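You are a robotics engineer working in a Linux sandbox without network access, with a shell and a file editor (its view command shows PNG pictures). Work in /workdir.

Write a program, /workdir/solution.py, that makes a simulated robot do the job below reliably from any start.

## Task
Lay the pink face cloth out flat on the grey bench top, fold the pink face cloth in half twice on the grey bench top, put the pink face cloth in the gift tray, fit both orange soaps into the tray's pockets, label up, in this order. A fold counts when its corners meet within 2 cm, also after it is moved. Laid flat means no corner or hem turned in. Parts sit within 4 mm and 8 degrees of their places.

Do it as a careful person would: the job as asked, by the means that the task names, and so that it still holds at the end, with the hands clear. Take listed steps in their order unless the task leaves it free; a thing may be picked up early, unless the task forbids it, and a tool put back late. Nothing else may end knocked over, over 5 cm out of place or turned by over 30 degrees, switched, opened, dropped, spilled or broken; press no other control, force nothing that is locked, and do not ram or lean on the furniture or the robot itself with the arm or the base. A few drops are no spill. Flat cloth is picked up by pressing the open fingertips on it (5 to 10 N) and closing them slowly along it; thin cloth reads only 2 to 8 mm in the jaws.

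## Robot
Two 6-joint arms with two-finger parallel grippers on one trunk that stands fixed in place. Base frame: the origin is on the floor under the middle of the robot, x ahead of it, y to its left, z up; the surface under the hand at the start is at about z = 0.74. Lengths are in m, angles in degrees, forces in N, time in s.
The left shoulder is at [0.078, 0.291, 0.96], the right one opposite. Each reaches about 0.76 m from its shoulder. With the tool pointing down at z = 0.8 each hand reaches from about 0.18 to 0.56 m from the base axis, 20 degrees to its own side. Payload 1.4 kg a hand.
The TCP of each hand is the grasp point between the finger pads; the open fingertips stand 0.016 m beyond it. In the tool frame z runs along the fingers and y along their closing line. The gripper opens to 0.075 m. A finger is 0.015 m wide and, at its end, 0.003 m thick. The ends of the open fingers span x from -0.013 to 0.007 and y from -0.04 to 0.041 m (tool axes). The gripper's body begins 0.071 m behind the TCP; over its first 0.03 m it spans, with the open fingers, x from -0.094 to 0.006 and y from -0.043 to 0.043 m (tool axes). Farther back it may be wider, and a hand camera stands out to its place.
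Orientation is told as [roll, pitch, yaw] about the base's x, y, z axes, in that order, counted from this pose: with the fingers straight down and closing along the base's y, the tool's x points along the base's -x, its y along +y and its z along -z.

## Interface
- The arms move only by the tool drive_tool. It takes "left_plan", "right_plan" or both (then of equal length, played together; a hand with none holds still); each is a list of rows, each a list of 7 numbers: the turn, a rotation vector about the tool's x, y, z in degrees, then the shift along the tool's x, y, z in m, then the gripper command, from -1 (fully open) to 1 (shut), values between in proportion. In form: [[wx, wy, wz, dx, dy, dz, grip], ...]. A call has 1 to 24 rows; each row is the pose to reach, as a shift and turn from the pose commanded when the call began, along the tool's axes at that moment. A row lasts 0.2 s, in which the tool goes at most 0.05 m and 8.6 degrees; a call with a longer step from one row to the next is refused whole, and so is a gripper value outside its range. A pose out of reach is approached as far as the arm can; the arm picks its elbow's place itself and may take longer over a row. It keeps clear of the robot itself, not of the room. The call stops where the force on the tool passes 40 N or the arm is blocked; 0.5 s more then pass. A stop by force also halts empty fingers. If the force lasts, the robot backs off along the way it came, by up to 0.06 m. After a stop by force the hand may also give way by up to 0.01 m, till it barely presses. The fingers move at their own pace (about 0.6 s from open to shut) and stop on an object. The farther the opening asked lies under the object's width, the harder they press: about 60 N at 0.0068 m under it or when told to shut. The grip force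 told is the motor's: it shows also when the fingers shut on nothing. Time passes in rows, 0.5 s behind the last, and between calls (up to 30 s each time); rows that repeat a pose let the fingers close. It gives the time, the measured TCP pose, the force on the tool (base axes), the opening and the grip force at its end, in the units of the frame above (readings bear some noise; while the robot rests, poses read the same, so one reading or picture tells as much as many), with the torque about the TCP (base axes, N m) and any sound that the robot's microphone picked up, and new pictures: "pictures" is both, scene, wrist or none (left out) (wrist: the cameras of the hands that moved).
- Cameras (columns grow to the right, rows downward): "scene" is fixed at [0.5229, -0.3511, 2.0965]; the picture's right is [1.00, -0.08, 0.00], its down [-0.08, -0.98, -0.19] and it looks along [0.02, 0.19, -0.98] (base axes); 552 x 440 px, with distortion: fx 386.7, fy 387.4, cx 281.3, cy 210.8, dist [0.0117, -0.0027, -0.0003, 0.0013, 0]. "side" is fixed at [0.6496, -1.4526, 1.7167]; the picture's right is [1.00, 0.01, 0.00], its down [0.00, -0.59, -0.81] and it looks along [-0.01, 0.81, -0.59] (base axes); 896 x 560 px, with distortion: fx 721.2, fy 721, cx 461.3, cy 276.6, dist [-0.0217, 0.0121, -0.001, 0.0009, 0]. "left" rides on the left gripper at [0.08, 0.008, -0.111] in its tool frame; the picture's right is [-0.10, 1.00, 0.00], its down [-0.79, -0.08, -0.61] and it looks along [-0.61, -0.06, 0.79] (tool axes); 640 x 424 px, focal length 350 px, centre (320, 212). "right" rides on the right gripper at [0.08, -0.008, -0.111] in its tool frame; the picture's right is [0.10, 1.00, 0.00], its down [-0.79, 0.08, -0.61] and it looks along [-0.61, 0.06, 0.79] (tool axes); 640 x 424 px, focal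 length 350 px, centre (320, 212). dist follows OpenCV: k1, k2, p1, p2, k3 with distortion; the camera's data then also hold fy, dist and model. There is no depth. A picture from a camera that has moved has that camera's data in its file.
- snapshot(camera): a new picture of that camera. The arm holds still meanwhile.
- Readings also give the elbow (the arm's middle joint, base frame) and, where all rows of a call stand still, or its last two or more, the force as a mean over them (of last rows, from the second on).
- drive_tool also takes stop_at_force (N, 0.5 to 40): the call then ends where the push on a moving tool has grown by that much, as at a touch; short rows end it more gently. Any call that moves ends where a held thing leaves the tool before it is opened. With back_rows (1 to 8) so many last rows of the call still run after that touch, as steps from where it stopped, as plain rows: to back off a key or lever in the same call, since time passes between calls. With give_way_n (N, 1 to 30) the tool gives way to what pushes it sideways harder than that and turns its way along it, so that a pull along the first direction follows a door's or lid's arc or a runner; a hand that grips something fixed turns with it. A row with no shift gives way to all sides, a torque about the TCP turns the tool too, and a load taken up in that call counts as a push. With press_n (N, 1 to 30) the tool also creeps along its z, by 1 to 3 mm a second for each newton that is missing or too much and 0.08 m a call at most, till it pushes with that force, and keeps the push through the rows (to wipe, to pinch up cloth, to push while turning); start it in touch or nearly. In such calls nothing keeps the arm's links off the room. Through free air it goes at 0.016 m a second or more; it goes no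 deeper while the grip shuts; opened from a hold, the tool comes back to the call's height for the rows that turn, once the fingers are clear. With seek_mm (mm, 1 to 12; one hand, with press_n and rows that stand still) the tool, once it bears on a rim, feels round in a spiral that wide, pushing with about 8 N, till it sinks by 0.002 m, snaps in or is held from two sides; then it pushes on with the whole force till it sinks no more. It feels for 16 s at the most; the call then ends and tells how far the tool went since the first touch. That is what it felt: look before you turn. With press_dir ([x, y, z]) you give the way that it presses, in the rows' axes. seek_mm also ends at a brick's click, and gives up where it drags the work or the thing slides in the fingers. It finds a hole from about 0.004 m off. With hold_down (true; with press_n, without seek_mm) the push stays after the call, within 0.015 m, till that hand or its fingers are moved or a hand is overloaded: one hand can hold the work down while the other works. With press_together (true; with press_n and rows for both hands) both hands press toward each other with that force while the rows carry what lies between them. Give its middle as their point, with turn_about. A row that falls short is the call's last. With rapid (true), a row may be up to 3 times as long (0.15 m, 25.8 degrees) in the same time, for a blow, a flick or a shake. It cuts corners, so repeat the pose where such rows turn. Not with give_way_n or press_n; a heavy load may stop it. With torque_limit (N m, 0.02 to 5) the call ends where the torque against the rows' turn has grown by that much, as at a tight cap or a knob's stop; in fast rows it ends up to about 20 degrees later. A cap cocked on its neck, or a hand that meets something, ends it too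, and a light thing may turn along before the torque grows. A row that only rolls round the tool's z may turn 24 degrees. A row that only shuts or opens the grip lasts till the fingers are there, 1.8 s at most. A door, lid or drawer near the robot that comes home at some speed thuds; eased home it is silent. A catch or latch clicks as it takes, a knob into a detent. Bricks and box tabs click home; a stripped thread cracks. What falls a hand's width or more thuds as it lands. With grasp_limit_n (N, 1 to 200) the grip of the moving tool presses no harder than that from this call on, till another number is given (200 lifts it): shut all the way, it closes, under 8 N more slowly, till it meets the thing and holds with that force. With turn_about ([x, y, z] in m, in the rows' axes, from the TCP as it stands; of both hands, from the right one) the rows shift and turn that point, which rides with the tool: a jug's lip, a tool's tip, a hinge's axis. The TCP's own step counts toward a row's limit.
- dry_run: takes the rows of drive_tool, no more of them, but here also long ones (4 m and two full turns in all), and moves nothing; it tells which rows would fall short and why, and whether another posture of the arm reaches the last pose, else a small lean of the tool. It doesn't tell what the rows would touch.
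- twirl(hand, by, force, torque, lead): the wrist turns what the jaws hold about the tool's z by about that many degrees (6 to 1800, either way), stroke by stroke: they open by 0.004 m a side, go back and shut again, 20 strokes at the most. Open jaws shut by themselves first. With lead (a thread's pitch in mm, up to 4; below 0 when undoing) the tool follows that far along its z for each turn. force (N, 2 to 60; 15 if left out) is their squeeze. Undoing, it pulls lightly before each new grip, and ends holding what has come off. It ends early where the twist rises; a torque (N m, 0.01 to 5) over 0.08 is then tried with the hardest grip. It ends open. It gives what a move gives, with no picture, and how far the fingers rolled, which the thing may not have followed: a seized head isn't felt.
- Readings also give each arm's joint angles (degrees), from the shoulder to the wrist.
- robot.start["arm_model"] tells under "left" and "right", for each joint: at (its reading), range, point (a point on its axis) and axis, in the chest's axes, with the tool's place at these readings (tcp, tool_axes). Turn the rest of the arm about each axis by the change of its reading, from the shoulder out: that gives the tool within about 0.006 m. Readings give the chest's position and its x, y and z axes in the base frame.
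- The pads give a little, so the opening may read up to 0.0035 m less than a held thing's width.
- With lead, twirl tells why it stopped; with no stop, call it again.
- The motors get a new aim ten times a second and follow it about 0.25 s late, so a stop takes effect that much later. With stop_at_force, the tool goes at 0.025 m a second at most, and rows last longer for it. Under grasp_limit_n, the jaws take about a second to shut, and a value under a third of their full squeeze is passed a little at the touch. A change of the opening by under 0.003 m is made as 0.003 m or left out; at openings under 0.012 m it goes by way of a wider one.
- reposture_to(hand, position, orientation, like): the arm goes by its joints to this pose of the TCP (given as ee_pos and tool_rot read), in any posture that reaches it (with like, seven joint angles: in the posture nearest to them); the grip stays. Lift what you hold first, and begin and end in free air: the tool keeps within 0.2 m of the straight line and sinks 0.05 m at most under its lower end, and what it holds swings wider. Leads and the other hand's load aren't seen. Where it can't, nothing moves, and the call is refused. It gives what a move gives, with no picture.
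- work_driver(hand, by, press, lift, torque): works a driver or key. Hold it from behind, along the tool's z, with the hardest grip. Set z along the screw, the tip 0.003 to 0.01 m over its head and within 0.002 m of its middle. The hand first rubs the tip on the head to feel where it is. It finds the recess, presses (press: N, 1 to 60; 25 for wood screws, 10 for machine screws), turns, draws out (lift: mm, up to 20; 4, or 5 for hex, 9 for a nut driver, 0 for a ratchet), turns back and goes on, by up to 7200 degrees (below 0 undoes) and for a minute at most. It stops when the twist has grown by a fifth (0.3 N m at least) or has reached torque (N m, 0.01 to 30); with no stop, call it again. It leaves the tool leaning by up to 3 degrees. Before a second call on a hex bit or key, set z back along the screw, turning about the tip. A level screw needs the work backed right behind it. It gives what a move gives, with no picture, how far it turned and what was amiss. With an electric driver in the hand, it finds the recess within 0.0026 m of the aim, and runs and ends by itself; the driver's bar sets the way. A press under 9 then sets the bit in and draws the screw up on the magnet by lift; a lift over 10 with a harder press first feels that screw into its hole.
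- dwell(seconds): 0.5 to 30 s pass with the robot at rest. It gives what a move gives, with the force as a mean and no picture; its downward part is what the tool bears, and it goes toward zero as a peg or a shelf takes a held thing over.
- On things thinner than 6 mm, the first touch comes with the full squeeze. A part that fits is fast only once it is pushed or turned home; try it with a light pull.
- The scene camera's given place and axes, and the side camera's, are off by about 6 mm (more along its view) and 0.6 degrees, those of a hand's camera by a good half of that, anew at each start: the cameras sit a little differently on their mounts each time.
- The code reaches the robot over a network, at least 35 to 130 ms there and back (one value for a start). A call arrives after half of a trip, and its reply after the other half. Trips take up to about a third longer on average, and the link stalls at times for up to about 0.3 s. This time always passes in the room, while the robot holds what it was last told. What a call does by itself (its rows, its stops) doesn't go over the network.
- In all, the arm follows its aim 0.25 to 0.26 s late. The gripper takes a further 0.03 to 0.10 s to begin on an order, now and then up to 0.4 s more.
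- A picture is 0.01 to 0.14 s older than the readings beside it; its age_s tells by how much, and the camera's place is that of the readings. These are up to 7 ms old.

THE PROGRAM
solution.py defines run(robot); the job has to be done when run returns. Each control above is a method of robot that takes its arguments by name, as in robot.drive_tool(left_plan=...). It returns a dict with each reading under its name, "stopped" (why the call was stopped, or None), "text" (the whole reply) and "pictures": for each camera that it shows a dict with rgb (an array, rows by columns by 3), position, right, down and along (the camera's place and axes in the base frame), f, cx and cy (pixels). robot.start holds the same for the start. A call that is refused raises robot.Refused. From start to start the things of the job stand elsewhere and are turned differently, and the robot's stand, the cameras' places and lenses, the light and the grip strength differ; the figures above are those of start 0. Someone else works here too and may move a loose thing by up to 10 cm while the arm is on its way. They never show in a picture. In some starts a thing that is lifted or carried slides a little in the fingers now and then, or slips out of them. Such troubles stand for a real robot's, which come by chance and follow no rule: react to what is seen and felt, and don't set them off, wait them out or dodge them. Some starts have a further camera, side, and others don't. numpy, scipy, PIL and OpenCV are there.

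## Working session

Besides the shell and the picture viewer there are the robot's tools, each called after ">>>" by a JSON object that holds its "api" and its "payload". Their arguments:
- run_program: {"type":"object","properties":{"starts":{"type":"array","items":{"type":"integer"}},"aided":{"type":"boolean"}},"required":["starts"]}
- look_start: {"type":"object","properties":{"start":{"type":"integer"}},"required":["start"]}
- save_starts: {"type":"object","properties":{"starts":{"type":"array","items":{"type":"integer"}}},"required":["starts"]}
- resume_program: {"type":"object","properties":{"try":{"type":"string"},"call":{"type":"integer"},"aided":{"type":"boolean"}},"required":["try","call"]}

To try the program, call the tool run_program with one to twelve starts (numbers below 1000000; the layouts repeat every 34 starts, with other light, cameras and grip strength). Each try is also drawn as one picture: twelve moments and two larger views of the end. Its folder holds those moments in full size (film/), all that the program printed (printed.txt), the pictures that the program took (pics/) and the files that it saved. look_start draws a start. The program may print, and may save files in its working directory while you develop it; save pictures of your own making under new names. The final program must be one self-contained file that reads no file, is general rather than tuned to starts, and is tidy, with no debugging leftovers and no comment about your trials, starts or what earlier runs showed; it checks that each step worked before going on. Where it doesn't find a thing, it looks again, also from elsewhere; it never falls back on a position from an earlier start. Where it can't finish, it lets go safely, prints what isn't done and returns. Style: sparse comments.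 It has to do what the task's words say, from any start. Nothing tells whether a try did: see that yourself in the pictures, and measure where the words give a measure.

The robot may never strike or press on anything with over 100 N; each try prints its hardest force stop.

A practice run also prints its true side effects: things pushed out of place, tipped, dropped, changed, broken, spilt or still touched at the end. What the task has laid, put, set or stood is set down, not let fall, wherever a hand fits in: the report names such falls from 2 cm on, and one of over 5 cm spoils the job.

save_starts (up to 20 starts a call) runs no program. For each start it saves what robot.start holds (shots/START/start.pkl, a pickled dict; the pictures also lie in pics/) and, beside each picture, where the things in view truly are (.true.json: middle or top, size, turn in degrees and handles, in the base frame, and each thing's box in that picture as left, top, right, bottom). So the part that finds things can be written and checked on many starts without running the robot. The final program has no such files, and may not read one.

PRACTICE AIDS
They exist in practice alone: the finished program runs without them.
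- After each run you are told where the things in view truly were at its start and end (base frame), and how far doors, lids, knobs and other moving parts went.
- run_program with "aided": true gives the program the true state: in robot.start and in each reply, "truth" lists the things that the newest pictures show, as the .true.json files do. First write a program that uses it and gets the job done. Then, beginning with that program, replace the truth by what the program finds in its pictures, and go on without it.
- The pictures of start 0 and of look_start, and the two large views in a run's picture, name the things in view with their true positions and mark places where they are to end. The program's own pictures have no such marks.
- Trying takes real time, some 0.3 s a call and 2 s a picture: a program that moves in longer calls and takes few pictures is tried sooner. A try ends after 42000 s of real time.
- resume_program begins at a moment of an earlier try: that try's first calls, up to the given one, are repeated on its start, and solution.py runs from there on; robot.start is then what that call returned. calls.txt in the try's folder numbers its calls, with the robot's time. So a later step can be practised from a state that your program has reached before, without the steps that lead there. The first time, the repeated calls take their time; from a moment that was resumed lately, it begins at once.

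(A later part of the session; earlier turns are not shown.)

>>> {"api": "run_program", "payload": {"starts": [240,241,242,243,244,245,246,247,248,249,250,251]}}

```text
start 240: the program ran to its end; ended at 316 s after 233 calls; force stops 0; side effects: none; picture: runs/090_start240/film.png
truly, at the start (base frame, m): pink face cloth middle [0.692, 0.328, 0.758], its own corners [[0.685, 0.354, 0.743], [0.561, 0.329, 0.745], [0.607, 0.318, 0.764], [0.762, 0.249, 0.743]], 36% lying open; grey bench top top [0.595, -0.13, 0.74], turned -90.0 degrees; gift tray top [0.57, -0.204, 0.745], turned 169.0 degrees; wooden gift tray middle [0.54, -0.198, 0.756], turned 169.0 degrees; lemongrass guest soap middle [0.282, -0.236, 0.754], turned -97.0 degrees; lemongrass guest soap middle [0.273, -0.313, 0.754], turned -97.0 degrees; white soap tray middle [0.277, -0.274, 0.744], turned -97.0 degrees
truly, at the end (base frame, m): pink face cloth middle [0.591, -0.212, 0.759], its own corners [[0.636, -0.283, 0.767], [0.63, -0.294, 0.754], [0.636, -0.291, 0.75], [0.635, -0.281, 0.748]], 27% lying open; grey bench top top [0.595, -0.13, 0.74], turned -90.0 degrees; gift tray top [0.57, -0.204, 0.745], turned 169.0 degrees; wooden gift tray middle [0.54, -0.198, 0.756], turned 169.0 degrees; lemongrass guest soap middle [0.451, -0.134, 0.771], turned -101.0 degrees; lemongrass guest soap middle [0.434, -0.224, 0.771], turned -101.0 degrees; white soap tray middle [0.277, -0.274, 0.744], turned -97.0 degrees

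start 241: the program ran to its end; ended at 408 s after 287 calls; force stops 0; side effects: none; picture: runs/090_start241/film.png
truly, at the start (base frame, m): pink face cloth middle [0.609, 0.209, 0.757], its own corners [[0.583, 0.229, 0.743], [0.484, 0.196, 0.745], [0.522, 0.184, 0.76], [0.68, 0.132, 0.744]], 36% lying open; grey bench top top [0.545, -0.18, 0.74], turned -90.0 degrees; gift tray top [0.497, -0.19, 0.745], turned -136.0 degrees; wooden gift tray middle [0.475, -0.211, 0.756], turned -136.0 degrees; lemongrass guest soap middle [0.235, -0.256, 0.754], turned -84.0 degrees; lemongrass guest soap middle [0.244, -0.333, 0.754], turned -84.0 degrees; white soap tray middle [0.24, -0.295, 0.744], turned -84.0 degrees
truly, at the end (base frame, m): pink face cloth middle [0.508, -0.197, 0.758], its own corners [[0.505, -0.281, 0.766], [0.516, -0.278, 0.748], [0.502, -0.289, 0.748], [0.499, -0.291, 0.753]], 27% lying open; grey bench top top [0.545, -0.18, 0.74], turned -90.0 degrees; gift tray top [0.496, -0.191, 0.745], turned -136.0 degrees; wooden gift tray middle [0.474, -0.212, 0.756], turned -136.0 degrees; lemongrass guest soap middle [0.434, -0.316, 0.771], turned -46.0 degrees; lemongrass guest soap middle [0.37, -0.25, 0.771], turned -46.0 degrees; white soap tray middle [0.24, -0.295, 0.744], turned -84.0 degrees

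start 242: the program ran to its end; ended at 309 s after 225 calls; force stops 0; side effects: none; picture: runs/090_start242/film.png
truly, at the start (base frame, m): pink face cloth middle [0.625, 0.208, 0.755], its own corners [[0.624, 0.241, 0.742], [0.502, 0.246, 0.746], [0.527, 0.112, 0.743], [0.686, 0.118, 0.743]], 48% lying open; grey bench top top [0.545, -0.18, 0.74], turned -90.0 degrees; gift tray top [0.438, -0.208, 0.745], turned -79.0 degrees; wooden gift tray middle [0.444, -0.238, 0.756], turned -79.0 degrees; lemongrass guest soap middle [0.237, -0.267, 0.754], turned -87.0 degrees; lemongrass guest soap middle [0.24, -0.345, 0.754], turned -87.0 degrees; white soap tray middle [0.239, -0.306, 0.744], turned -87.0 degrees
truly, at the end (base frame, m): pink face cloth middle [0.448, -0.209, 0.76], its own corners [[0.529, -0.238, 0.766], [0.53, -0.255, 0.756], [0.532, -0.247, 0.75], [0.523, -0.241, 0.748]], 26% lying open; grey bench top top [0.545, -0.18, 0.74], turned -90.0 degrees; gift tray top [0.437, -0.208, 0.745], turned -79.0 degrees; wooden gift tray middle [0.443, -0.238, 0.756], turned -79.0 degrees; lemongrass guest soap middle [0.418, -0.346, 0.771], turned -169.0 degrees; lemongrass guest soap middle [0.508, -0.327, 0.771], turned -169.0 degrees; white soap tray middle [0.239, -0.306, 0.744], turned -87.0 degrees

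start 243: the program ran to its end; ended at 352 s after 250 calls; force stops 0; side effects: none; picture: runs/090_start243/film.png
truly, at the start (base frame, m): pink face cloth middle [0.594, 0.407, 0.757], its own corners [[0.586, 0.433, 0.743], [0.467, 0.4, 0.745], [0.505, 0.36, 0.759], [0.668, 0.336, 0.743]], 39% lying open; grey bench top top [0.595, -0.03, 0.74], turned -90.0 degrees; gift tray top [0.557, -0.186, 0.745], turned -109.0 degrees; wooden gift tray middle [0.547, -0.215, 0.756], turned -109.0 degrees; lemongrass guest soap middle [0.295, -0.103, 0.754], turned -91.0 degrees; lemongrass guest soap middle [0.294, -0.181, 0.754], turned -91.0 degrees; white soap tray middle [0.295, -0.142, 0.744], turned -91.0 degrees
truly, at the end (base frame, m): pink face cloth middle [0.567, -0.189, 0.76], its own corners [[0.604, -0.264, 0.769], [0.592, -0.275, 0.764], [0.584, -0.282, 0.748], [0.581, -0.271, 0.748]], 26% lying open; grey bench top top [0.595, -0.03, 0.74], turned -90.0 degrees; gift tray top [0.556, -0.186, 0.745], turned -109.0 degrees; wooden gift tray middle [0.546, -0.215, 0.756], turned -109.0 degrees; lemongrass guest soap middle [0.471, -0.295, 0.771], turned 161.0 degrees; lemongrass guest soap middle [0.558, -0.324, 0.771], turned 161.0 degrees; white soap tray middle [0.295, -0.142, 0.744], turned -91.0 degrees

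start 244: the program ran to its end; ended at 328 s after 236 calls; force stops 0; side effects: none; picture: runs/090_start244/film.png
truly, at the start (base frame, m): pink face cloth middle [0.563, 0.284, 0.758], its own corners [[0.553, 0.309, 0.742], [0.437, 0.252, 0.745], [0.486, 0.219, 0.762], [0.647, 0.232, 0.743]], 38% lying open; grey bench top top [0.545, -0.18, 0.74], turned -90.0 degrees; gift tray top [0.489, -0.25, 0.745], turned -167.0 degrees; wooden gift tray middle [0.459, -0.257, 0.756], turned -167.0 degrees; lemongrass guest soap middle [0.235, -0.226, 0.754], turned -102.0 degrees; lemongrass guest soap middle [0.219, -0.302, 0.754], turned -102.0 degrees; white soap tray middle [0.227, -0.264, 0.744], turned -102.0 degrees
truly, at the end (base frame, m): pink face cloth middle [0.5, -0.25, 0.761], its own corners [[0.57, -0.291, 0.771], [0.573, -0.303, 0.757], [0.573, -0.302, 0.748], [0.576, -0.279, 0.748]], 26% lying open; grey bench top top [0.545, -0.18, 0.74], turned -90.0 degrees; gift tray top [0.489, -0.25, 0.745], turned -167.0 degrees; wooden gift tray middle [0.459, -0.257, 0.756], turned -167.0 degrees; lemongrass guest soap middle [0.372, -0.326, 0.771], turned -77.0 degrees; lemongrass guest soap middle [0.351, -0.236, 0.771], turned -77.0 degrees; white soap tray middle [0.227, -0.264, 0.744], turned -102.0 degrees

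start 245: the program ran to its end; ended at 425 s after 297 calls; force stops 0; side effects: none; picture: runs/090_start245/film.png
truly, at the start (base frame, m): pink face cloth middle [0.592, 0.236, 0.757], its own corners [[0.582, 0.262, 0.743], [0.467, 0.206, 0.746], [0.527, 0.141, 0.753], [0.682, 0.185, 0.743]], 40% lying open; grey bench top top [0.545, -0.13, 0.74], turned -90.0 degrees; gift tray top [0.512, -0.282, 0.745], turned -116.0 degrees; wooden gift tray middle [0.499, -0.31, 0.756], turned -116.0 degrees; lemongrass guest soap middle [0.248, -0.222, 0.754], turned -95.0 degrees; lemongrass guest soap middle [0.241, -0.3, 0.754], turned -95.0 degrees; white soap tray middle [0.244, -0.261, 0.744], turned -95.0 degrees
truly, at the end (base frame, m): pink face cloth middle [0.517, -0.287, 0.76], its own corners [[0.56, -0.36, 0.771], [0.551, -0.373, 0.758], [0.557, -0.369, 0.751], [0.551, -0.362, 0.748]], 26% lying open; grey bench top top [0.545, -0.13, 0.74], turned -90.0 degrees; gift tray top [0.512, -0.282, 0.745], turned -116.0 degrees; wooden gift tray middle [0.499, -0.31, 0.756], turned -116.0 degrees; lemongrass guest soap middle [0.415, -0.38, 0.771], turned 155.0 degrees; lemongrass guest soap middle [0.496, -0.421, 0.771], turned 154.0 degrees; white soap tray middle [0.244, -0.261, 0.744], turned -95.0 degrees

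start 246: the program ran to its end; ended at 318 s after 239 calls; force stops 0; side effects: none; picture: runs/090_start246/film.png
truly, at the start (base frame, m): pink face cloth middle [0.598, 0.228, 0.756], its own corners [[0.598, 0.267, 0.743], [0.469, 0.212, 0.75], [0.531, 0.127, 0.745], [0.693, 0.175, 0.744]], 43% lying open; grey bench top top [0.545, -0.18, 0.74], turned -90.0 degrees; gift tray top [0.481, -0.342, 0.745], turned 159.0 degrees; wooden gift tray middle [0.452, -0.33, 0.756], turned 159.0 degrees; lemongrass guest soap middle [0.235, -0.284, 0.754], turned -98.0 degrees; lemongrass guest soap middle [0.224, -0.362, 0.754], turned -98.0 degrees; white soap tray middle [0.23, -0.323, 0.744], turned -98.0 degrees
truly, at the end (base frame, m): pink face cloth middle [0.493, -0.353, 0.761], its own corners [[0.526, -0.426, 0.769], [0.517, -0.437, 0.768], [0.515, -0.434, 0.748], [0.523, -0.429, 0.748]], 26% lying open; grey bench top top [0.545, -0.18, 0.74], turned -90.0 degrees; gift tray top [0.481, -0.341, 0.745], turned 159.0 degrees; wooden gift tray middle [0.452, -0.33, 0.756], turned 159.0 degrees; lemongrass guest soap middle [0.343, -0.336, 0.771], turned -112.0 degrees; lemongrass guest soap middle [0.376, -0.251, 0.771], turned -111.0 degrees; white soap tray middle [0.23, -0.323, 0.744], turned -98.0 degrees

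start 247: the program ran to its end; ended at 389 s after 265 calls; force stops 0; side effects: none; picture: runs/090_start247/film.png
truly, at the start (base frame, m): pink face cloth middle [0.583, 0.406, 0.758], its own corners [[0.58, 0.433, 0.743], [0.454, 0.407, 0.745], [0.494, 0.385, 0.762], [0.651, 0.328, 0.743]], 37% lying open; grey bench top top [0.595, -0.03, 0.74], turned -90.0 degrees; gift tray top [0.553, -0.059, 0.745], turned -146.0 degrees; wooden gift tray middle [0.527, -0.076, 0.756], turned -146.0 degrees; lemongrass guest soap middle [0.293, -0.106, 0.754], turned -103.0 degrees; lemongrass guest soap middle [0.276, -0.182, 0.754], turned -103.0 degrees; white soap tray middle [0.285, -0.144, 0.744], turned -103.0 degrees
truly, at the end (base frame, m): pink face cloth middle [0.561, -0.081, 0.761], its own corners [[0.556, -0.16, 0.781], [0.549, -0.172, 0.783], [0.559, -0.169, 0.774], [0.552, -0.152, 0.748]], 26% lying open; grey bench top top [0.595, -0.03, 0.74], turned -90.0 degrees; gift tray top [0.553, -0.058, 0.745], turned -146.0 degrees; wooden gift tray middle [0.528, -0.076, 0.756], turned -146.0 degrees; lemongrass guest soap middle [0.42, -0.094, 0.771], turned -56.0 degrees; lemongrass guest soap middle [0.471, -0.17, 0.771], turned 124.0 degrees; white soap tray middle [0.285, -0.144, 0.744], turned -103.0 degrees

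start 248: the program ran to its end; ended at 374 s after 265 calls; force stops 0; side effects: none; picture: runs/090_start248/film.png
truly, at the start (base frame, m): pink face cloth middle [0.613, 0.448, 0.758], its own corners [[0.604, 0.472, 0.743], [0.485, 0.457, 0.745], [0.521, 0.416, 0.761], [0.678, 0.367, 0.743]], 39% lying open; grey bench top top [0.595, -0.03, 0.74], turned -90.0 degrees; gift tray top [0.557, -0.184, 0.745], turned -140.0 degrees; wooden gift tray middle [0.534, -0.204, 0.756], turned -140.0 degrees; lemongrass guest soap middle [0.284, -0.129, 0.754], turned -98.0 degrees; lemongrass guest soap middle [0.274, -0.206, 0.754], turned -98.0 degrees; white soap tray middle [0.279, -0.167, 0.744], turned -98.0 degrees
truly, at the end (base frame, m): pink face cloth middle [0.566, -0.197, 0.759], its own corners [[0.571, -0.284, 0.767], [0.553, -0.286, 0.757], [0.56, -0.291, 0.75], [0.564, -0.281, 0.748]], 26% lying open; grey bench top top [0.595, -0.03, 0.74], turned -90.0 degrees; gift tray top [0.557, -0.184, 0.745], turned -140.0 degrees; wooden gift tray middle [0.533, -0.204, 0.756], turned -140.0 degrees; lemongrass guest soap middle [0.487, -0.304, 0.771], turned -50.0 degrees; lemongrass guest soap middle [0.428, -0.234, 0.771], turned -50.0 degrees; white soap tray middle [0.279, -0.167, 0.744], turned -98.0 degrees

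start 249: the program ran to its end; ended at 351 s after 242 calls; force stops 0; side effects: none; picture: runs/090_start249/film.png
truly, at the start (base frame, m): pink face cloth middle [0.587, 0.236, 0.757], its own corners [[0.582, 0.262, 0.743], [0.458, 0.246, 0.749], [0.508, 0.158, 0.747], [0.655, 0.157, 0.743]], 40% lying open; grey bench top top [0.595, -0.18, 0.74], turned -90.0 degrees; gift tray top [0.488, -0.293, 0.745], turned -78.0 degrees; wooden gift tray middle [0.495, -0.323, 0.756], turned -78.0 degrees; lemongrass guest soap middle [0.3, -0.281, 0.754], turned -99.0 degrees; lemongrass guest soap middle [0.289, -0.358, 0.754], turned -99.0 degrees; white soap tray middle [0.295, -0.319, 0.744], turned -99.0 degrees
truly, at the end (base frame, m): pink face cloth middle [0.491, -0.314, 0.759], its own corners [[0.451, -0.391, 0.77], [0.439, -0.388, 0.759], [0.441, -0.387, 0.75], [0.454, -0.391, 0.748]], 27% lying open; grey bench top top [0.595, -0.18, 0.74], turned -90.0 degrees; gift tray top [0.489, -0.293, 0.745], turned -78.0 degrees; wooden gift tray middle [0.495, -0.324, 0.756], turned -78.0 degrees; lemongrass guest soap middle [0.559, -0.413, 0.771], turned 12.0 degrees; lemongrass guest soap middle [0.471, -0.431, 0.771], turned -168.0 degrees; white soap tray middle [0.295, -0.32, 0.744], turned -99.0 degrees

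start 250: the program ran to its end; ended at 383 s after 278 calls; force stops 0; side effects: none; picture: runs/090_start250/film.png
truly, at the start (base frame, m): pink face cloth middle [0.587, 0.335, 0.757], its own corners [[0.568, 0.352, 0.743], [0.461, 0.325, 0.745], [0.501, 0.308, 0.765], [0.659, 0.257, 0.744]], 37% lying open; grey bench top top [0.545, -0.08, 0.74], turned -90.0 degrees; gift tray top [0.424, -0.212, 0.745], turned -77.0 degrees; wooden gift tray middle [0.431, -0.242, 0.756], turned -77.0 degrees; lemongrass guest soap middle [0.242, -0.154, 0.754], turned -98.0 degrees; lemongrass guest soap middle [0.231, -0.231, 0.754], turned -98.0 degrees; white soap tray middle [0.236, -0.192, 0.744], turned -98.0 degrees
truly, at the end (base frame, m): pink face cloth middle [0.437, -0.212, 0.76], its own corners [[0.507, -0.255, 0.768], [0.512, -0.267, 0.761], [0.509, -0.271, 0.75], [0.504, -0.259, 0.748]], 26% lying open; grey bench top top [0.545, -0.08, 0.74], turned -90.0 degrees; gift tray top [0.424, -0.212, 0.745], turned -77.0 degrees; wooden gift tray middle [0.431, -0.242, 0.756], turned -77.0 degrees; lemongrass guest soap middle [0.283, -0.224, 0.766], turned -18.0 degrees; lemongrass guest soap middle [0.497, -0.329, 0.771], turned -167.0 degrees; white soap tray middle [0.236, -0.192, 0.744], turned -98.0 degrees
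Not done: fitting the soaps (a soap is not to be seen).

start 251: the program ran to its end; ended at 546 s after 393 calls; force stops 0; side effects: none; picture: runs/090_start251/film.png
truly, at the start (base frame, m): pink face cloth middle [0.622, 0.338, 0.757], its own corners [[0.614, 0.366, 0.743], [0.495, 0.32, 0.747], [0.549, 0.249, 0.746], [0.71, 0.28, 0.743]], 41% lying open; grey bench top top [0.645, -0.13, 0.74], turned -90.0 degrees; gift tray top [0.522, -0.146, 0.745], turned -79.0 degrees; wooden gift tray middle [0.527, -0.176, 0.756], turned -79.0 degrees; lemongrass guest soap middle [0.336, -0.181, 0.754], turned -106.0 degrees; lemongrass guest soap middle [0.314, -0.256, 0.754], turned -106.0 degrees; white soap tray middle [0.325, -0.219, 0.744], turned -106.0 degrees
truly, at the end (base frame, m): pink face cloth middle [0.536, -0.145, 0.76], its own corners [[0.598, -0.193, 0.782], [0.597, -0.205, 0.759], [0.617, -0.189, 0.754], [0.599, -0.174, 0.748]], 27% lying open; grey bench top top [0.645, -0.13, 0.74], turned -90.0 degrees; gift tray top [0.521, -0.146, 0.745], turned -79.0 degrees; wooden gift tray middle [0.527, -0.176, 0.756], turned -79.0 degrees; lemongrass guest soap middle [0.5, -0.284, 0.771], turned -169.0 degrees; lemongrass guest soap middle [0.591, -0.266, 0.771], turned -169.0 degrees; white soap tray middle [0.325, -0.219, 0.744], turned -106.0 degrees
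```

```bash
cd /workdir && cat gap.py | head -30; ls runs/090_start250 runs/090_start250/pics | head -150 | tr '\n' ' '; cat runs/090_start250/printed.txt; tail -90 runs/090_start250/calls.txt | cut -c1-200
```

```text
import sys,re,json,itertools,numpy as np
rows={228:[[0.609,-0.172,0.752],[0.602,-0.176,0.748],[0.596,-0.153,0.75],[0.614,-0.163,0.773]],
229:[[0.559,-0.312,0.773],[0.565,-0.327,0.757],[0.565,-0.327,0.749],[0.561,-0.318,0.748]],
231:[[0.524,-0.332,0.768],[0.52,-0.346,0.757],[0.515,-0.346,0.748],[0.514,-0.335,0.748]],
232:[[0.529,-0.346,0.767],[0.518,-0.347,0.756],[0.521,-0.347,0.748],[0.541,-0.353,0.748]],
233:[[0.495,-0.539,0.767],[0.487,-0.556,0.766],[0.493,-0.556,0.754],[0.492,-0.559,0.748]],
234:[[0.422,-0.492,0.77],[0.403,-0.488,0.752],[0.417,-0.487,0.75],[0.428,-0.488,0.748]],
235:[[0.522,-0.189,0.77],[0.516,-0.205,0.759],[0.511,-0.205,0.754],[0.513,-0.194,0.748]],
236:[[0.559,-0.349,0.768],[0.557,-0.357,0.763],[0.552,-0.355,0.748],[0.559,-0.345,0.748]],
237:[[0.49,-0.341,0.764],[0.48,-0.348,0.762],[0.491,-0.345,0.748],[0.489,-0.34,0.775]],
238:[[0.574,-0.295,0.772],[0.572,-0.298,0.765],[0.556,-0.308,0.749],[0.57,-0.304,0.748]],
239:[[0.475,-0.348,0.755],[0.486,-0.34,0.759],[0.475,-0.331,0.772],[0.468,-0.342,0.748]]}
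for k,c in rows.items():
    c=np.array(c)*1000
    print(k,'xy',round(max(np.linalg.norm(a[:2]-b[:2]) for a,b in itertools.combinations(c,2)),1),'3d',round(max(np.linalg.norm(a-b) for a,b in itertools.combinations(c,2)),1))
runs/090_start250: calls.txt film film.png pics printed.txt solution.py  runs/090_start250/pics: 000_left.json 000_left.png 000_right.json 000_right.png 000_scene.json 000_scene.png 000_side.json 000_side.png 003_scene.json 003_scene.png 005_left.json 005_left.png 010_left.json 010_left.png 023_scene.json 023_scene.png 027_left.json 027_left.png 027_right.json 027_right.png 030_left.json 030_left.png 030_right.json 030_right.png 036_left.json 036_left.png 036_right.json 036_right.png 041_left.json 041_left.png 041_right.json 041_right.png 062_scene.json 062_scene.png 064_left.json 064_left.png 064_right.json 064_right.png 069_left.json 069_left.png 069_right.json 069_right.png 075_left.json 075_left.png 075_right.json 075_right.png 079_left.json 079_left.png 079_right.json 079_right.png 085_left.json 085_left.png 085_right.json 085_right.png 093_left.json 093_left.png 093_right.json 093_right.png 096_left.json 096_left.png 096_right.json 096_right.png 100_left.json 100_left.png 100_right.json 100_right.png 105_left.json 105_left.png 105_right.json 105_right.png 111_left.json 111_left.png 111_right.json 111_right.png 129_scene.json 129_scene.png 131_left.json 131_left.png 135_left.json 135_left.png 138_left.json 138_left.png 142_left.json 142_left.png 144_left.json 144_left.png 148_left.json 148_left.png 153_left.json 153_left.png 162_left.json 162_left.png 165_left.json 165_left.png 170_left.json 170_left.png 187_scene.json 187_scene.png 189_right.json 189_right.png 191_right.json 191_right.png 195_right.json 195_right.png 201_right.json 201_right.png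 208_scene.json 208_scene.png 221_scene.json 221_scene.png 223_right.json 223_right.png 225_right.json 225_right.png 230_right.json 230_right.png 233_right.json 233_right.png 235_right.json 235_right.png 240_right.json 240_right.png 246_right.json 246_right.png 249_right.json 249_right.png 250_right.json 250_right.png 252_right.json 252_right.png 258_scene.json 258_scene.png 260_right.json 260_right.png 264_right.json 264_right.png 266_right.json 266_right.png 268_right.json 268_right.png 271_right.json Not done: fitting the soaps (a soap is not to be seen).
189 245.4 s drive_tool
190 245.5 s dry_run
191 248.2 s drive_tool
192 248.3 s snapshot
193 249.7 s dry_run
194 252.5 s drive_tool
195 254.1 s drive_tool
196 254.8 s drive_tool
197 256.7 s drive_tool
198 257.7 s drive_tool
199 258.6 s drive_tool
200 259.6 s drive_tool
201 260.4 s drive_tool
202 263.1 s drive_tool
203 264.7 s drive_tool
204 264.9 s dry_run
205 267.7 s drive_tool
206 269.2 s drive_tool
207 270.2 s drive_tool
208 271.2 s drive_tool
209 272.1 s drive_tool
210 272.9 s drive_tool
211 274.1 s drive_tool
212 275.2 s drive_tool
213 276.2 s drive_tool
214 277.1 s drive_tool
215 277.9 s drive_tool
216 279.7 s drive_tool
217 280.7 s drive_tool
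218 281.6 s drive_tool
219 286.2 s drive_tool
220 287.7 s drive_tool
221 289.3 s drive_tool
222 290.5 s drive_tool
223 291.4 s drive_tool
224 291.5 s dry_run
225 294.0 s drive_tool
226 294.1 s snapshot
227 295.1 s dry_run
228 298.4 s drive_tool
229 300.2 s drive_tool
230 301.2 s drive_tool
231 302.1 s drive_tool
232 302.9 s drive_tool
233 304.8 s drive_tool
234 305.5 s drive_tool
235 308.4 s drive_tool
236 310.0 s drive_tool
237 310.2 s dry_run
238 313.1 s drive_tool
239 314.3 s drive_tool
240 315.0 s drive_tool
241 315.1 s dry_run
242 317.6 s drive_tool
243 318.4 s reposture_to
244 318.5 s snapshot
245 319.5 s dry_run
246 324.7 s drive_tool
247 327.6 s drive_tool
248 328.3 s drive_tool
249 328.4 s dry_run
250 333.1 s drive_tool
251 333.2 s snapshot
252 334.2 s dry_run
253 337.1 s drive_tool
254 339.6 s drive_tool
255 340.3 s drive_tool
256 340.4 s dry_run
257 342.9 s drive_tool
258 343.0 s snapshot
259 344.0 s snapshot
260 344.7 s snapshot
261 345.4 s dry_run
262 348.4 s drive_tool
263 348.5 s dry_run
264 351.4 s drive_tool
265 352.1 s dry_run
266 355.3 s drive_tool
267 355.4 s dry_run
268 358.3 s drive_tool
269 359.0 s dry_run
270 364.4 s drive_tool
271 365.1 s drive_tool
272 365.2 s dry_run
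273 370.6 s drive_tool
274 371.3 s dry_run
275 376.8 s drive_tool
276 377.6 s drive_tool
277 377.7 s dry_run
278 383.2 s drive_tool
```

View /workdir/runs/090_start250/film.png

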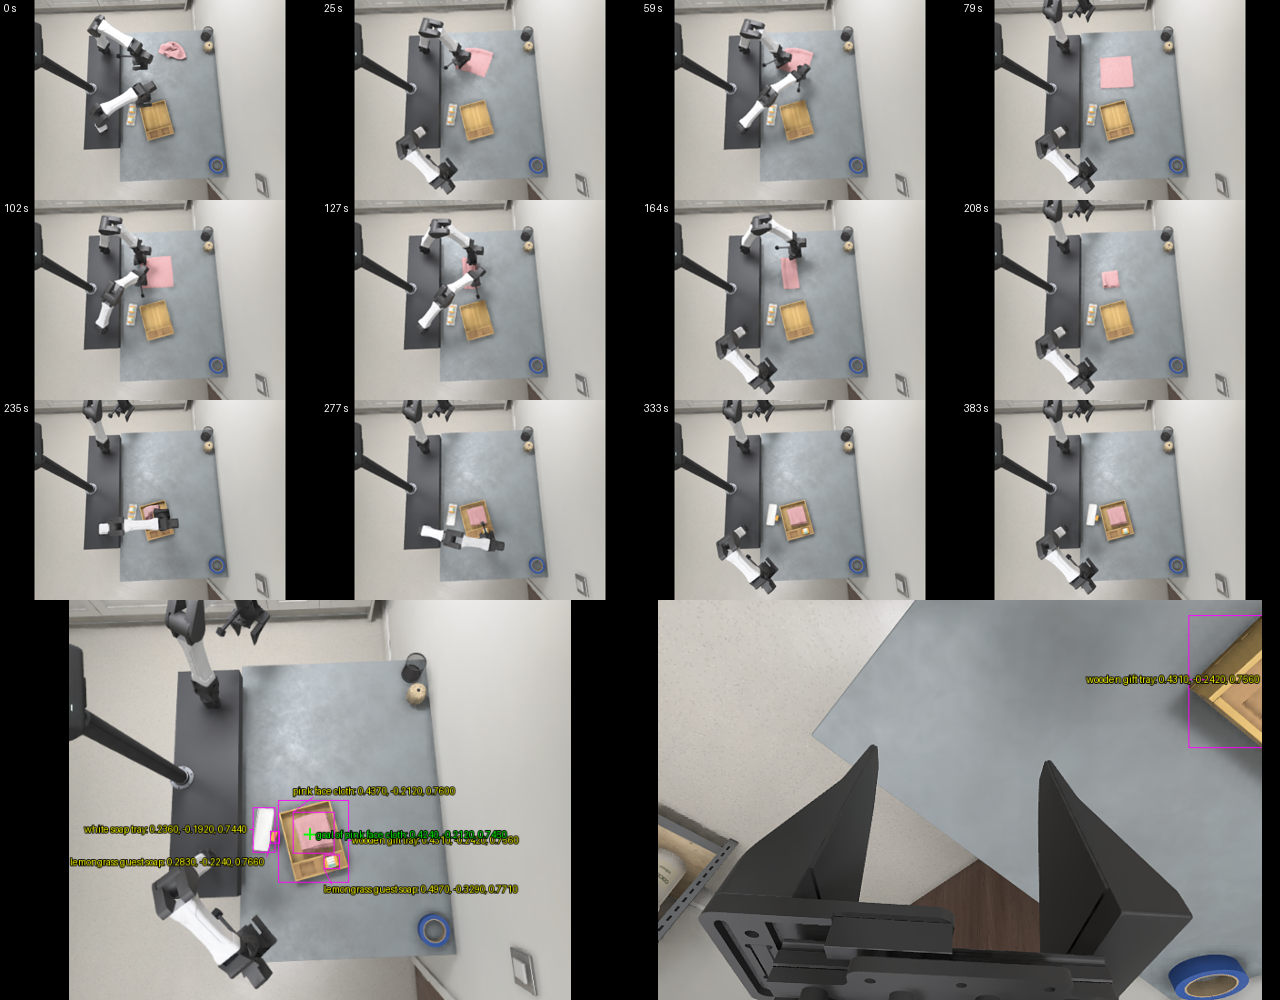

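```bash
cd /workdir && cat mont.py | head -20; ls runs/090_start250/pics | grep png | tail -32 | tr '\n' ' '; python3 - <<'E'
import glob,cv2,numpy as np
fs=sorted(glob.glob('runs/090_start250/pics/*.png'))
fs=[f for f in fs if 258<=int(f.split('/')[-1][:3])<=300][:16]
ims=[]
for f in fs:
    im=cv2.resize(cv2.imread(f),(480,318)); cv2.putText(im,f.split('/')[-1],(5,18),0,0.6,(0,255,255),2); ims.append(im)
while len(ims)%4: ims.append(np.zeros_like(ims[0]))
cv2.imwrite('/tmp/m.png',np.vstack([np.hstack(ims[i:i+4]) for i in range(0,len(ims),4)]))
E
```

```text
import cv2,numpy as np,sys
def mont(ims,cols,out,sz=None):
    if sz is None: sz=(max(i.shape[1] for i in ims),max(i.shape[0] for i in ims))
    ims=[cv2.resize(i,sz,interpolation=cv2.INTER_AREA if i.shape[1]>sz[0] else cv2.INTER_CUBIC) for i in ims]
    while len(ims)%cols: ims.append(np.zeros_like(ims[0]))
    cv2.imwrite(out,np.vstack([np.hstack(ims[i:i+cols]) for i in range(0,len(ims),cols)]))
191_right.png 195_right.png 201_right.png 208_scene.png 221_scene.png 223_right.png 225_right.png 230_right.png 233_right.png 235_right.png 240_right.png 246_right.png 249_right.png 250_right.png 252_right.png 258_scene.png 260_right.png 264_right.png 266_right.png 268_right.png 271_right.png 277_scene.png 279_right.png 284_scene.png 286_right.png 291_scene.png 292_scene.png 293_side.png 295_left.png 299_right.png 305_left.png 310_right.png 
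```

View /tmp/m.png

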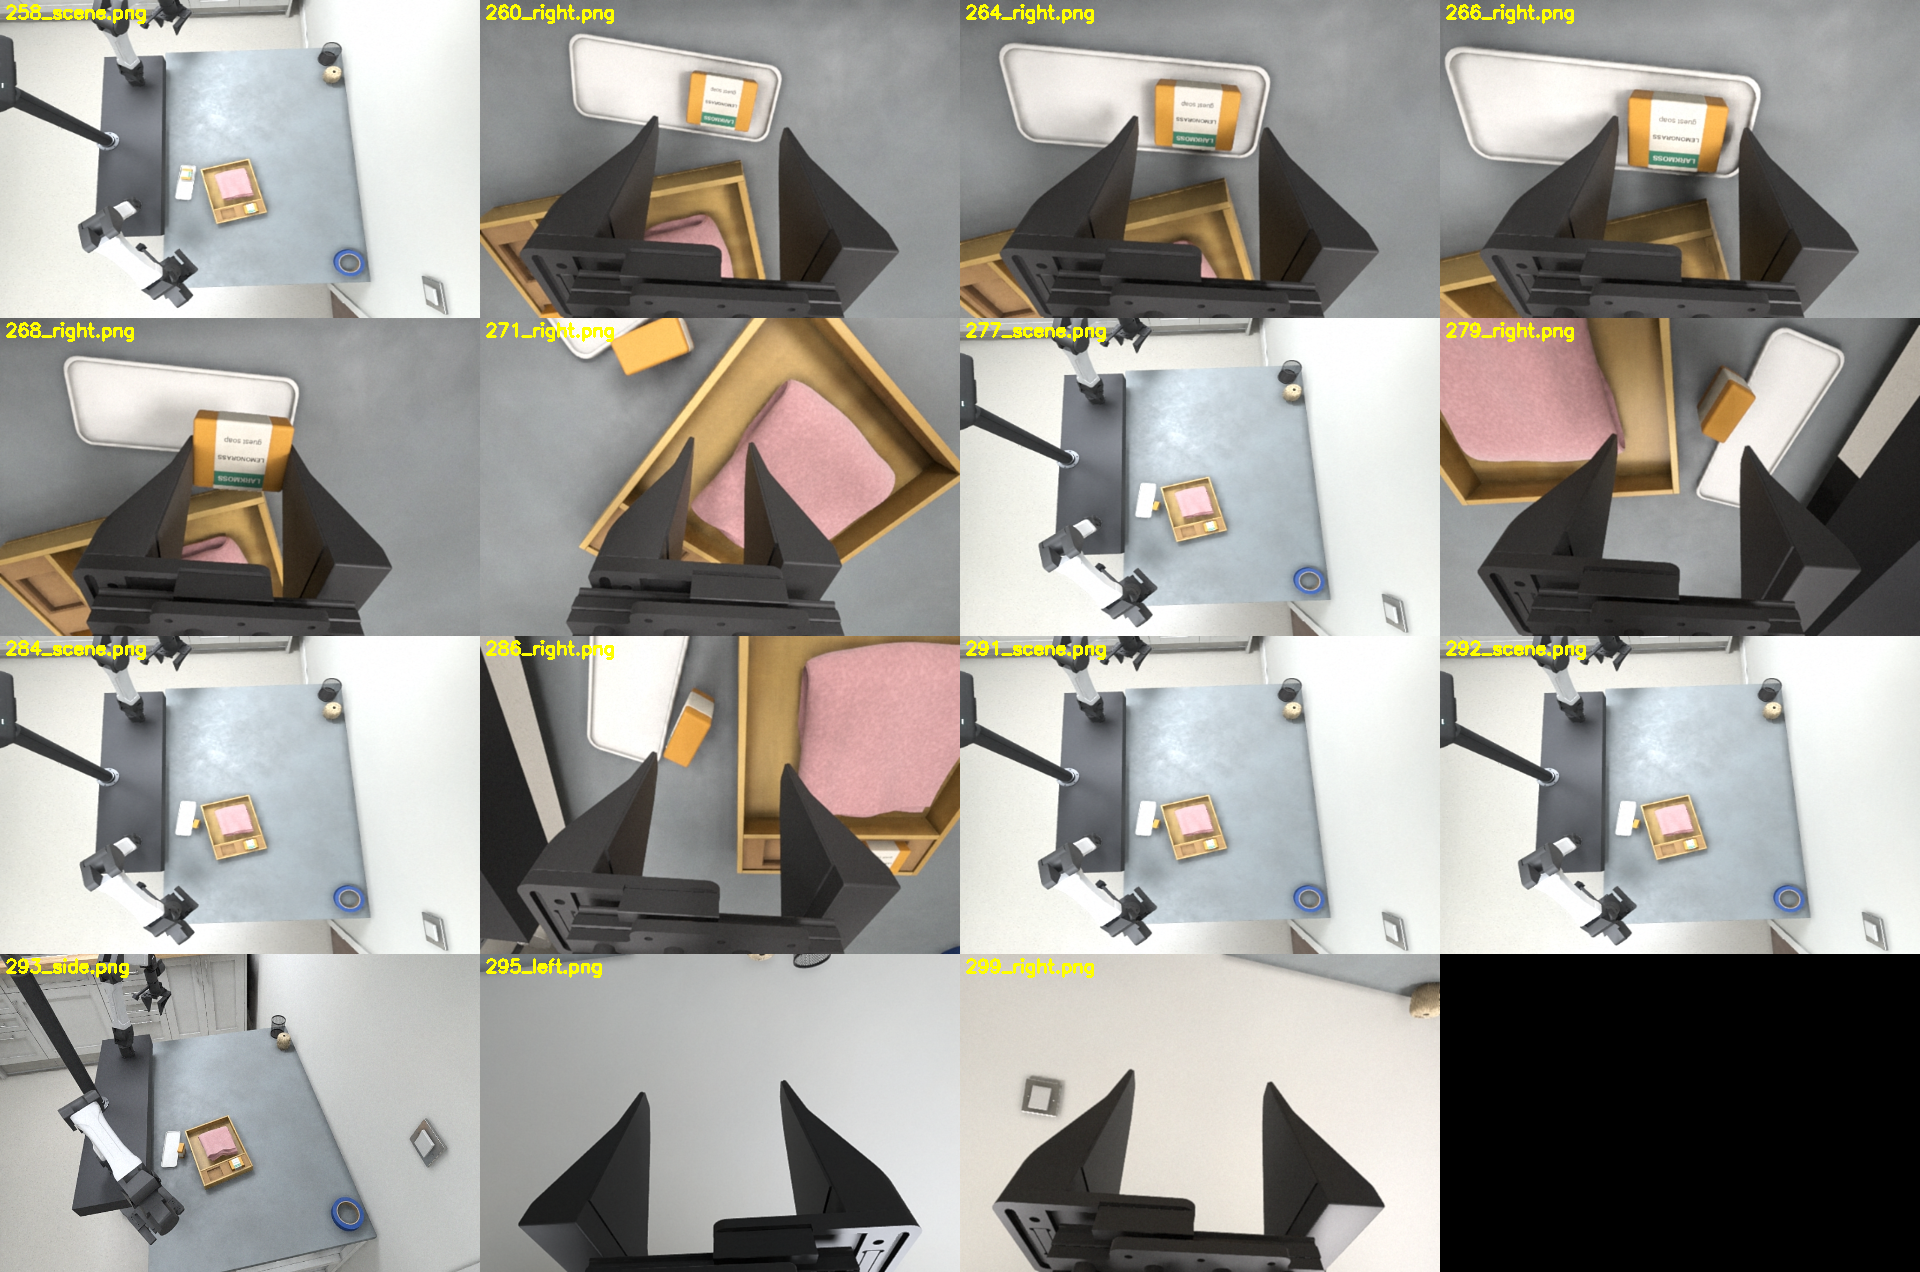

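```bash
cd /workdir && cat j5.py; python3 j5.py 089 088 087 086 085 2>&1 | tail -70
```

```text
import numpy as np,sys
from q import rows
from scipy.optimize import minimize
np.set_printoptions(suppress=True,precision=1,linewidth=150)
def comp(F): 
    Ba,Bx,Ca,Cx,Da,Dx=F.T
    return np.c_[Ba,Ca-Da,(Ca+Da-Ba)/2,Bx,Dx-Cx,(Cx+Dx-Bx)/2]
def back(K):
    Ba,cd,ma,Bx,dc,mx=K.T
    return np.c_[Ba,Bx,ma+Ba/2+cd/2,mx+Bx/2-dc/2,ma+Ba/2-cd/2,mx+Bx/2+dc/2]
def data(runs):
    S=[c for c in rows(runs) if 'stow' in c and c['stowm']<30 and c['fold2m']<30]
    return np.c_[comp(np.array([c['fold2'] for c in S])),comp(np.array([c['stow']-c['fold2'] for c in S])),np.array([c['f1'] for c in S])]
now=sys.argv[1].split(','); others=sys.argv[2:]
Z=data(now); mu=Z.mean(0); R=np.vstack([Z-mu]+[(lambda z:z-z.mean(0))(data([r])) for r in others])
print('        BAal CDal midal BAx DCx midx')
print('f2 ',mu[:6],R[:,:6].std(0)); print('d  ',mu[6:12],R[:,6:12].std(0)); print('f1 ',mu[12:],R[:,12:].std(0)); print('fin',mu[:6]+mu[6:12],(R[:,:6]+R[:,6:12]).std(0),len(Z),len(R))
rng=np.random.default_rng(0); N=40000; E=rng.multivariate_normal(np.zeros(16),np.cov(R.T),N)
def mx(P):
    P=np.concatenate([np.zeros((len(P),1,2)),P.reshape(-1,3,2)],1)
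    return np.max([np.linalg.norm(P[:,i]-P[:,j],axis=1) for i in range(4) for j in range(i)],0)
def parts(x):
    m=mu.copy(); m[0]+=x[0]; m[1]-=x[0]; m[2:6]+=x[1:]; m[12]-=x[2]; m[13]+=x[0]; m[14]+=x[3]; m[15]+=x[0]; X=m+E
    ok=lambda g:1/(1+np.exp((g-20.2)/0.5))
    return ok(np.maximum(np.hypot(X[:,12],X[:,13]),np.hypot(X[:,14],X[:,15]))),ok(mx(back(X[:,:6]))),ok(mx(back(X[:,:6]+X[:,6:12])))
for w in (0,0.4,1):
    def f(x):
        a,b,c=parts(x); return -np.mean((1-w+w*a)*b*c)
    r=minimize(f,np.zeros(5)+.5,method='Powell',options=dict(xtol=0.05,ftol=1e-4)); print(w,'shift BAal midal BAx DCx midx',r.x,round(-r.fun*100),round(-f(np.zeros(5))*100),[round(100*p.mean()) for p in parts(r.x)])
        BAal CDal midal BAx DCx midx
f2  [-10.3 -12.2   1.3  -2.2   3.4   3.5] [3.3 2.9 2.7 4.8 5.  4.2]
d   [ 0.6 -2.7  0.2  0.1 -6.2 -3.4] [3.7 2.2 2.9 2.9 2.  2.5]
f1  [  2.8 -10.9   7.7 -14.1] [4.  3.8 4.2 3. ]
fin [ -9.8 -14.8   1.5  -2.1  -2.8   0. ] [4.  3.2 3.7 5.3 4.6 4.3] 12 58
0 shift BAal midal BAx DCx midx [-1.8 -1.8 -0.4  2.5 -1.6] 79 72 [60, 93, 83]
0.4 shift BAal midal BAx DCx midx [-0.8 -1.7 -1.5 -0.2 -1.4] 70 67 [78, 95, 79]
1 shift BAal midal BAx DCx midx [ 0.1 -1.5 -2.1 -1.9 -1.3] 62 58 [87, 94, 74]
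```

```bash
cd /workdir && cat src/z_dev.py; cat src/x31.py src/x38.py src/x53.py; cat mk.sh; cat mm.py; cat ed.py
```

```text
import time, traceback
np.set_printoptions(precision=3, suppress=True, linewidth=220)
LOG = open('log.txt', 'w'); T0 = time.time(); TRUTH = {}; NOW = [0]; VAR = {}
def log(*a): print(*a, file=LOG, flush=True)
def dev_reply(r):
    NOW[0] = r.get('time_s', NOW[0])
    soaps = []
    for t in r.get('truth') or []:
        TRUTH[t['name']] = t
        if 'guest soap' in t['name']: soaps.append(t)
    if soaps: TRUTH['soaps'] = soaps
    extra = [l for l in r['text'].split('\n') if l.startswith(('stopped', 'left hand', 'right hand', 'sound', 'heard'))]
    if extra: log('  |', str(extra)[:230])
def dev_show(rig, hands, tag):
    for h in ([hands] if isinstance(hands, str) else hands):
        p, R = rig.pose(h); L = rig.reply
        log(f"  {tag:7s} t={L['time_s']:.0f} {h[0]} p={p} e={((p - rig.arms[h].goal[0]) * 1000).round(1)} rot={np.round(L[h + '_tool_rot'])} F={np.round(L.get(h + '_mean force', L[h + '_wrist_force']))} w={L[h + '_width']} ff={L[h + '_finger_force']}")
def dev_side(rig):
    try: dev_reply(rig.robot.snapshot(camera='side'))
    except Exception: pass
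def dev_outline(o):
    c = TRUTH.get('pink face cloth'); s = ''
    if c:
        oc = np.array(c['own_corners']); s = f"open={c['lies_open']} top={c['top_z']} oc={oc.round(3).tolist()}"
    log(f"LOOK t={NOW[0]:.0f}/{time.time() - T0:.0f} area={o.area / CLOTH ** 2:.2f} angles={[round(k.angle) for k in o.corners]} {s}")
def dev_gaps(tag, u, v):
    c = TRUTH.get('pink face cloth')
    if not c: return
    oc = np.array(c['own_corners']); B = np.array([u, v])
    log('GAPS', tag, ' '.join(f"{i}-{j}:{((B @ (oc[i, :2] - oc[j, :2])) * 1000).round().astype(int).tolist()}" for i, j in ((1, 0), (2, 3), (0, 3), (1, 2))), 'z', ((oc[:, 2] - BENCH) * 1000).round().astype(int).tolist(), 'max', round(1000 * max(norm(a[:2] - b[:2]) for a in oc for b in oc)))
def which(robot):
    k = np.array(robot.start['pictures']['scene']['position'])
    return min(KEYS, key=lambda i: np.linalg.norm(KEYS[i] - k))

def dev_pose(pose): return f"{(pose[0] * 1000).round(1)} {Rot.from_matrix(pose[1]).as_euler('xyz', degrees=True).round(1)}".replace('  ', ' ')
def dev_misfit():
    t = TRUTH.get('wooden gift tray')
    if not t: return ''
    tray = level_pose(t['centre'], 0.772, t['yaw'])
    fits = [(misfit(level_pose(s['centre'], s['centre'][2], s['yaw']), tray, k), s['tilt']) for s in TRUTH.get('soaps', []) for k in (0, 1)]
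    return ' '.join(f"true {(f[0][0] * 1000).round(1)} {f[0][1]:.0f} {f[1]}" for f in fits if norm(f[0][0][:2]) < 0.04) + f" tray {t['centre'][:2]} {t['yaw']}"

def dev_resync(rig):
    for h in HANDS:
        R = tool(55 * SIGN[h]); p = over((0.21, 0.53 * SIGN[h]), 0.17, R)
        rig.reply = rig.robot.reposture_to(hand=h, position=p.tolist(), orientation=Rot.from_matrix(R @ DOWN).as_euler('xyz', degrees=True).tolist())
        rig.arms[h].sent = rig.arms[h].goal = (p, R)
def true_pairs(u, v):
    """fold 1: {hand: top - bottom}"""
    oc = np.array(TRUTH['pink face cloth']['own_corners']); k = np.argsort(-oc[:, :2] @ v); out = {}
    for h, pair in zip(HANDS, (k[:2], k[2:])):
        b, t = pair[np.argsort(oc[pair, 2])]; out[h] = (t, b)
    return out
def dev_state(tag, u, v):
    c = TRUTH['pink face cloth']; oc = np.array(c['own_corners']); B = np.array([u, v]); P = VAR.get('pairs')
    if not P: return
    r = lambda a: np.round(np.asarray(a) * 1000).astype(int).tolist()
    A, Bq, C, D = P['right'][1], P['right'][0], P['left'][0], P['left'][1]
    d = lambda i, j: r(B @ (oc[i, :2] - oc[j, :2]))
    far = norm(oc[A, :2] - oc[D, :2]) > 0.15
    log('ST', tag, f"B-A{d(Bq, A)} C-D{d(C, D)}" if far else f"B{d(Bq, A)} C{d(C, A)} D{d(D, A)} max={round(1000 * max(norm(a[:2] - b[:2]) for a in oc for b in oc))}",
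        'z', r(oc[[A, Bq, C, D], 2] - BENCH), 'A', r(B @ oc[A, :2]), *(['D', r(B @ oc[D, :2])] if far else []), 'top', r(c['top_z'] - BENCH), f't={NOW[0]:.0f}')
    SHOTS.append((NOW[0], tag, oc[[A, Bq, C, D]].tolist())); __import__('json').dump(SHOTS, open('shots.json', 'w'))
SHOTS = []
dev_gaps = dev_state
def dev_track(tag, job, u, v):
    """own corners (ordered as at the flat look) and fingertips, in u, v"""
    oc = np.array(TRUTH['pink face cloth']['own_corners'])[VAR['order']]; B = np.array([u, v])
    r = lambda a: np.round(np.asarray(a) * 1000).astype(int).tolist()
    f = lambda p: r(np.r_[B @ p[:2], p[2] - BENCH])
    log('TR', tag, 'L tip', f(tips(*job.rig.pose('left'))), 'C', f(oc[0]), 'D', f(oc[3]), 'sh', r(B @ job.shift['left']), '| R tip', f(tips(*job.rig.pose('right'))), 'B', f(oc[1]), 'A', f(oc[2]), 'sh', r(B @ job.shift['right']), 'top', r(TRUTH['pink face cloth']['top_z'] - BENCH))
def dev_order(quad):
    oc = np.array(TRUTH['pink face cloth']['own_corners'])[:, :2]
    VAR['order'] = k = [int(np.argmin(np.linalg.norm((oc - oc.mean(0)) - (q - quad.mean(0)), axis=1))) for q in quad]
    VAR['pairs'] = dict(left=(k[0], k[3]), right=(k[1], k[2]))
def dev_bite(job, spots, u, v):
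    job.rig.stay(HANDS, pictures='wrist'); dev_reply(job.rig.robot.snapshot(camera='scene')); dev_track('pinch', job, u, v)
    oc = np.array(TRUTH['pink face cloth']['own_corners'])[VAR['order']]
    log('BITE', *[f"{h[0]} gauged {(s.at - s.mark) @ u * 1000:.0f} true {265 - (oc[j, :2] - oc[i, :2]) @ u * 1000:.0f}" for (h, s), (i, j) in zip(spots.items(), ((0, 3), (1, 2)))])
def dev_view(job, tag, hand, xy, way):
    P = VAR['pairs']; oc = np.array(TRUTH['pink face cloth']['own_corners'])[[P['right'][1], P['right'][0], P['left'][0], P['left'][1]]]
    rig = job.rig; pic = dict(rig.reply['pictures'][hand]); pic['rgb'] = np.asarray(pic['rgb'], np.uint8)
    __import__('pickle').dump(dict(pic=pic, pose=rig.pose(hand), hand=hand, xy=xy + job.shift[hand], way=way, oc=oc, mounts=rig.arms[hand].mounts, floor=job.floor[hand]), open(f'view_{tag}_{NOW[0]:.0f}.pkl', 'wb'))
    log('  view', tag, hand)

def dev_tray(job, o):
    w = job.spine; c = points_of(job.tray, BED)[:2]; rel = (o.points - c) @ np.array([w, left_of(w)]).T
    log('BED along', (rel[:, 0].min() * 1000).round(), (rel[:, 0].max() * 1000).round(), 'across', (rel[:, 1].min() * 1000).round(), (rel[:, 1].max() * 1000).round(), 'area', round(o.area / CLOTH ** 2, 3), 'overhang', round(job.overhang(o.points), 3), 'tray', job.tray[0][:2].round(3))
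def quiet(f):
    def g(*a, **k):
        try: return f(*a, **k)
        except (KeyError, TypeError): return None
    return g
dev_state, dev_track, dev_order, dev_misfit = map(quiet, (dev_state, dev_track, dev_order, dev_misfit))
def dev_crease(job, quad, u, v, turns):
    if not VAR.get('crease'): return
    rig, keep, out = job.rig, dict(job.shift), []
    for corner, s, R in ((quad[1], 1, turns[1]), (quad[0], -1, turns[0])):
        spot = Spot(corner + s * 0.04 * v + 0.035 * u, corner + s * 0.035 * v, R)
        above = lambda z: job.paths({'left': [spot.stop(0.053, z)]})
        rig.travel({'left': above(0.07)['left'][0][:2]}, 0.053, then=above(0.035), hold=1)
        rig.settle(['left'], 0.003, 2); rig.stay(['left'], pictures='wrist')
        c = job.sight('left', quad, spot.mark, 0.03, z=0.011)
        out += [np.array([u, v]) @ (job.shift['left'] - keep['left']) * 1000 if c is not None else None]
        job.shift = dict(keep); rig.rise(['left'], 0.07)
    log('CREASE', out)

def dev_phase(job, tag, layers):
    if VAR.get('phase') and layers == 1 and 'uv' in VAR:
        job.rig.stay(HANDS, pictures='wrist'); dev_track(tag, job, *VAR['uv']); dev_show(job.rig, HANDS, tag)

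def dev_pat(job, tag, pins):
    job.rig.stay(list(pins), pictures='wrist'); w = pins['left'].inward
    dev_state(tag + str(3 - len(pins)), *(VAR['uv'] if len(pins) == 2 else (w, left_of(w))))
real_run=run
def run(robot):
    dev_reply(robot.start); VAR['cap']=CAP
    try: real_run(robot)
    except Exception: log('  | EXC',traceback.format_exc()[-600:])
    log('END',NOW[0],dev_misfit())
CAP=900
real_run=run
def run(robot):
    dev_reply(robot.start); VAR['cap']=CAP
    Soaps.fill=lambda self:None
    put=Cloth.put_in
    def put_in(self, outline):
        if not outline.is_folded(0.5,0.5): return outline
        VAR['cap']=CAP+80; put(self, outline); raise TimeoutError
    Cloth.put_in=put_in
    try: real_run(robot)
    except TimeoutError: pass
    except Exception: log('  | EXC',traceback.format_exc()[-600:])
    log('END',NOW[0],dev_misfit())
CAP=240
real_run=run
def run(robot):
    dev_reply(robot.start); VAR['cap']=CAP
    n=[(2,1,2,3)[int(robot.start['pictures']['scene']['position'][0]*1e4)%4]+1]; log('VARIANT',n[0]-1)
    real=shows_label
    def fake(view,soap):
        out=real(view,soap); n[0]-=1
        return False if n[0]>=0 else True if n[0]==-1 else out
    globals()['shows_label']=fake
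    try: real_run(robot)
    except Exception: log('  | EXC',traceback.format_exc()[-600:])
    log('END',NOW[0],dev_misfit())
CAP=900
#!/bin/sh
cd /workdir; cat src/a_base.py src/b_vision.py src/c_rig.py $(ls src/d_*.py 2>/dev/null) src/e_cloth.py $(ls src/f_*.py 2>/dev/null) src/z_dev.py keys.py "$@" > solution.py
import cv2,sys
from mont import mont
ims=[]
for a in sys.argv[2:]:
    run,*ns=a.split(',')
    for n in ns:
        import glob
        f=glob.glob(f'runs/{run}/pics/{n}*.png')[0]; im=cv2.imread(f)
        if 'scene' in f:
            import numpy as np
            h=cv2.cvtColor(im,cv2.COLOR_BGR2LAB)[...,1].astype(int); h=cv2.blur(h.astype(np.float32),(15,15)); y,x=np.unravel_index(h.argmax(),h.shape)
            im=cv2.resize(cv2.getRectSubPix(im,(150,100),(float(x),float(y))),(640,424),interpolation=cv2.INTER_CUBIC)
        elif 'side' not in f: im=im[::-1,::-1].copy()
        cv2.putText(im,run[4:]+' '+n,(3,24),0,0.8,(0,0,255),2); ims.append(im)
mont(ims,int(sys.argv[1]),'v/m0.png',(400,265))
def sub(path, pairs):
    t=open(path).read()
    for a,b in pairs:
        assert t.count(a)==1,(path,a,t.count(a))
        t=t.replace(a,b)
    open(path,'w').write(t)
def between(path,a,b,new):
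    t=open(path).read(); i=t.index(a); j=t.index(b,i) if b else len(t)
    open(path,'w').write(t[:i]+new+t[j:])
```

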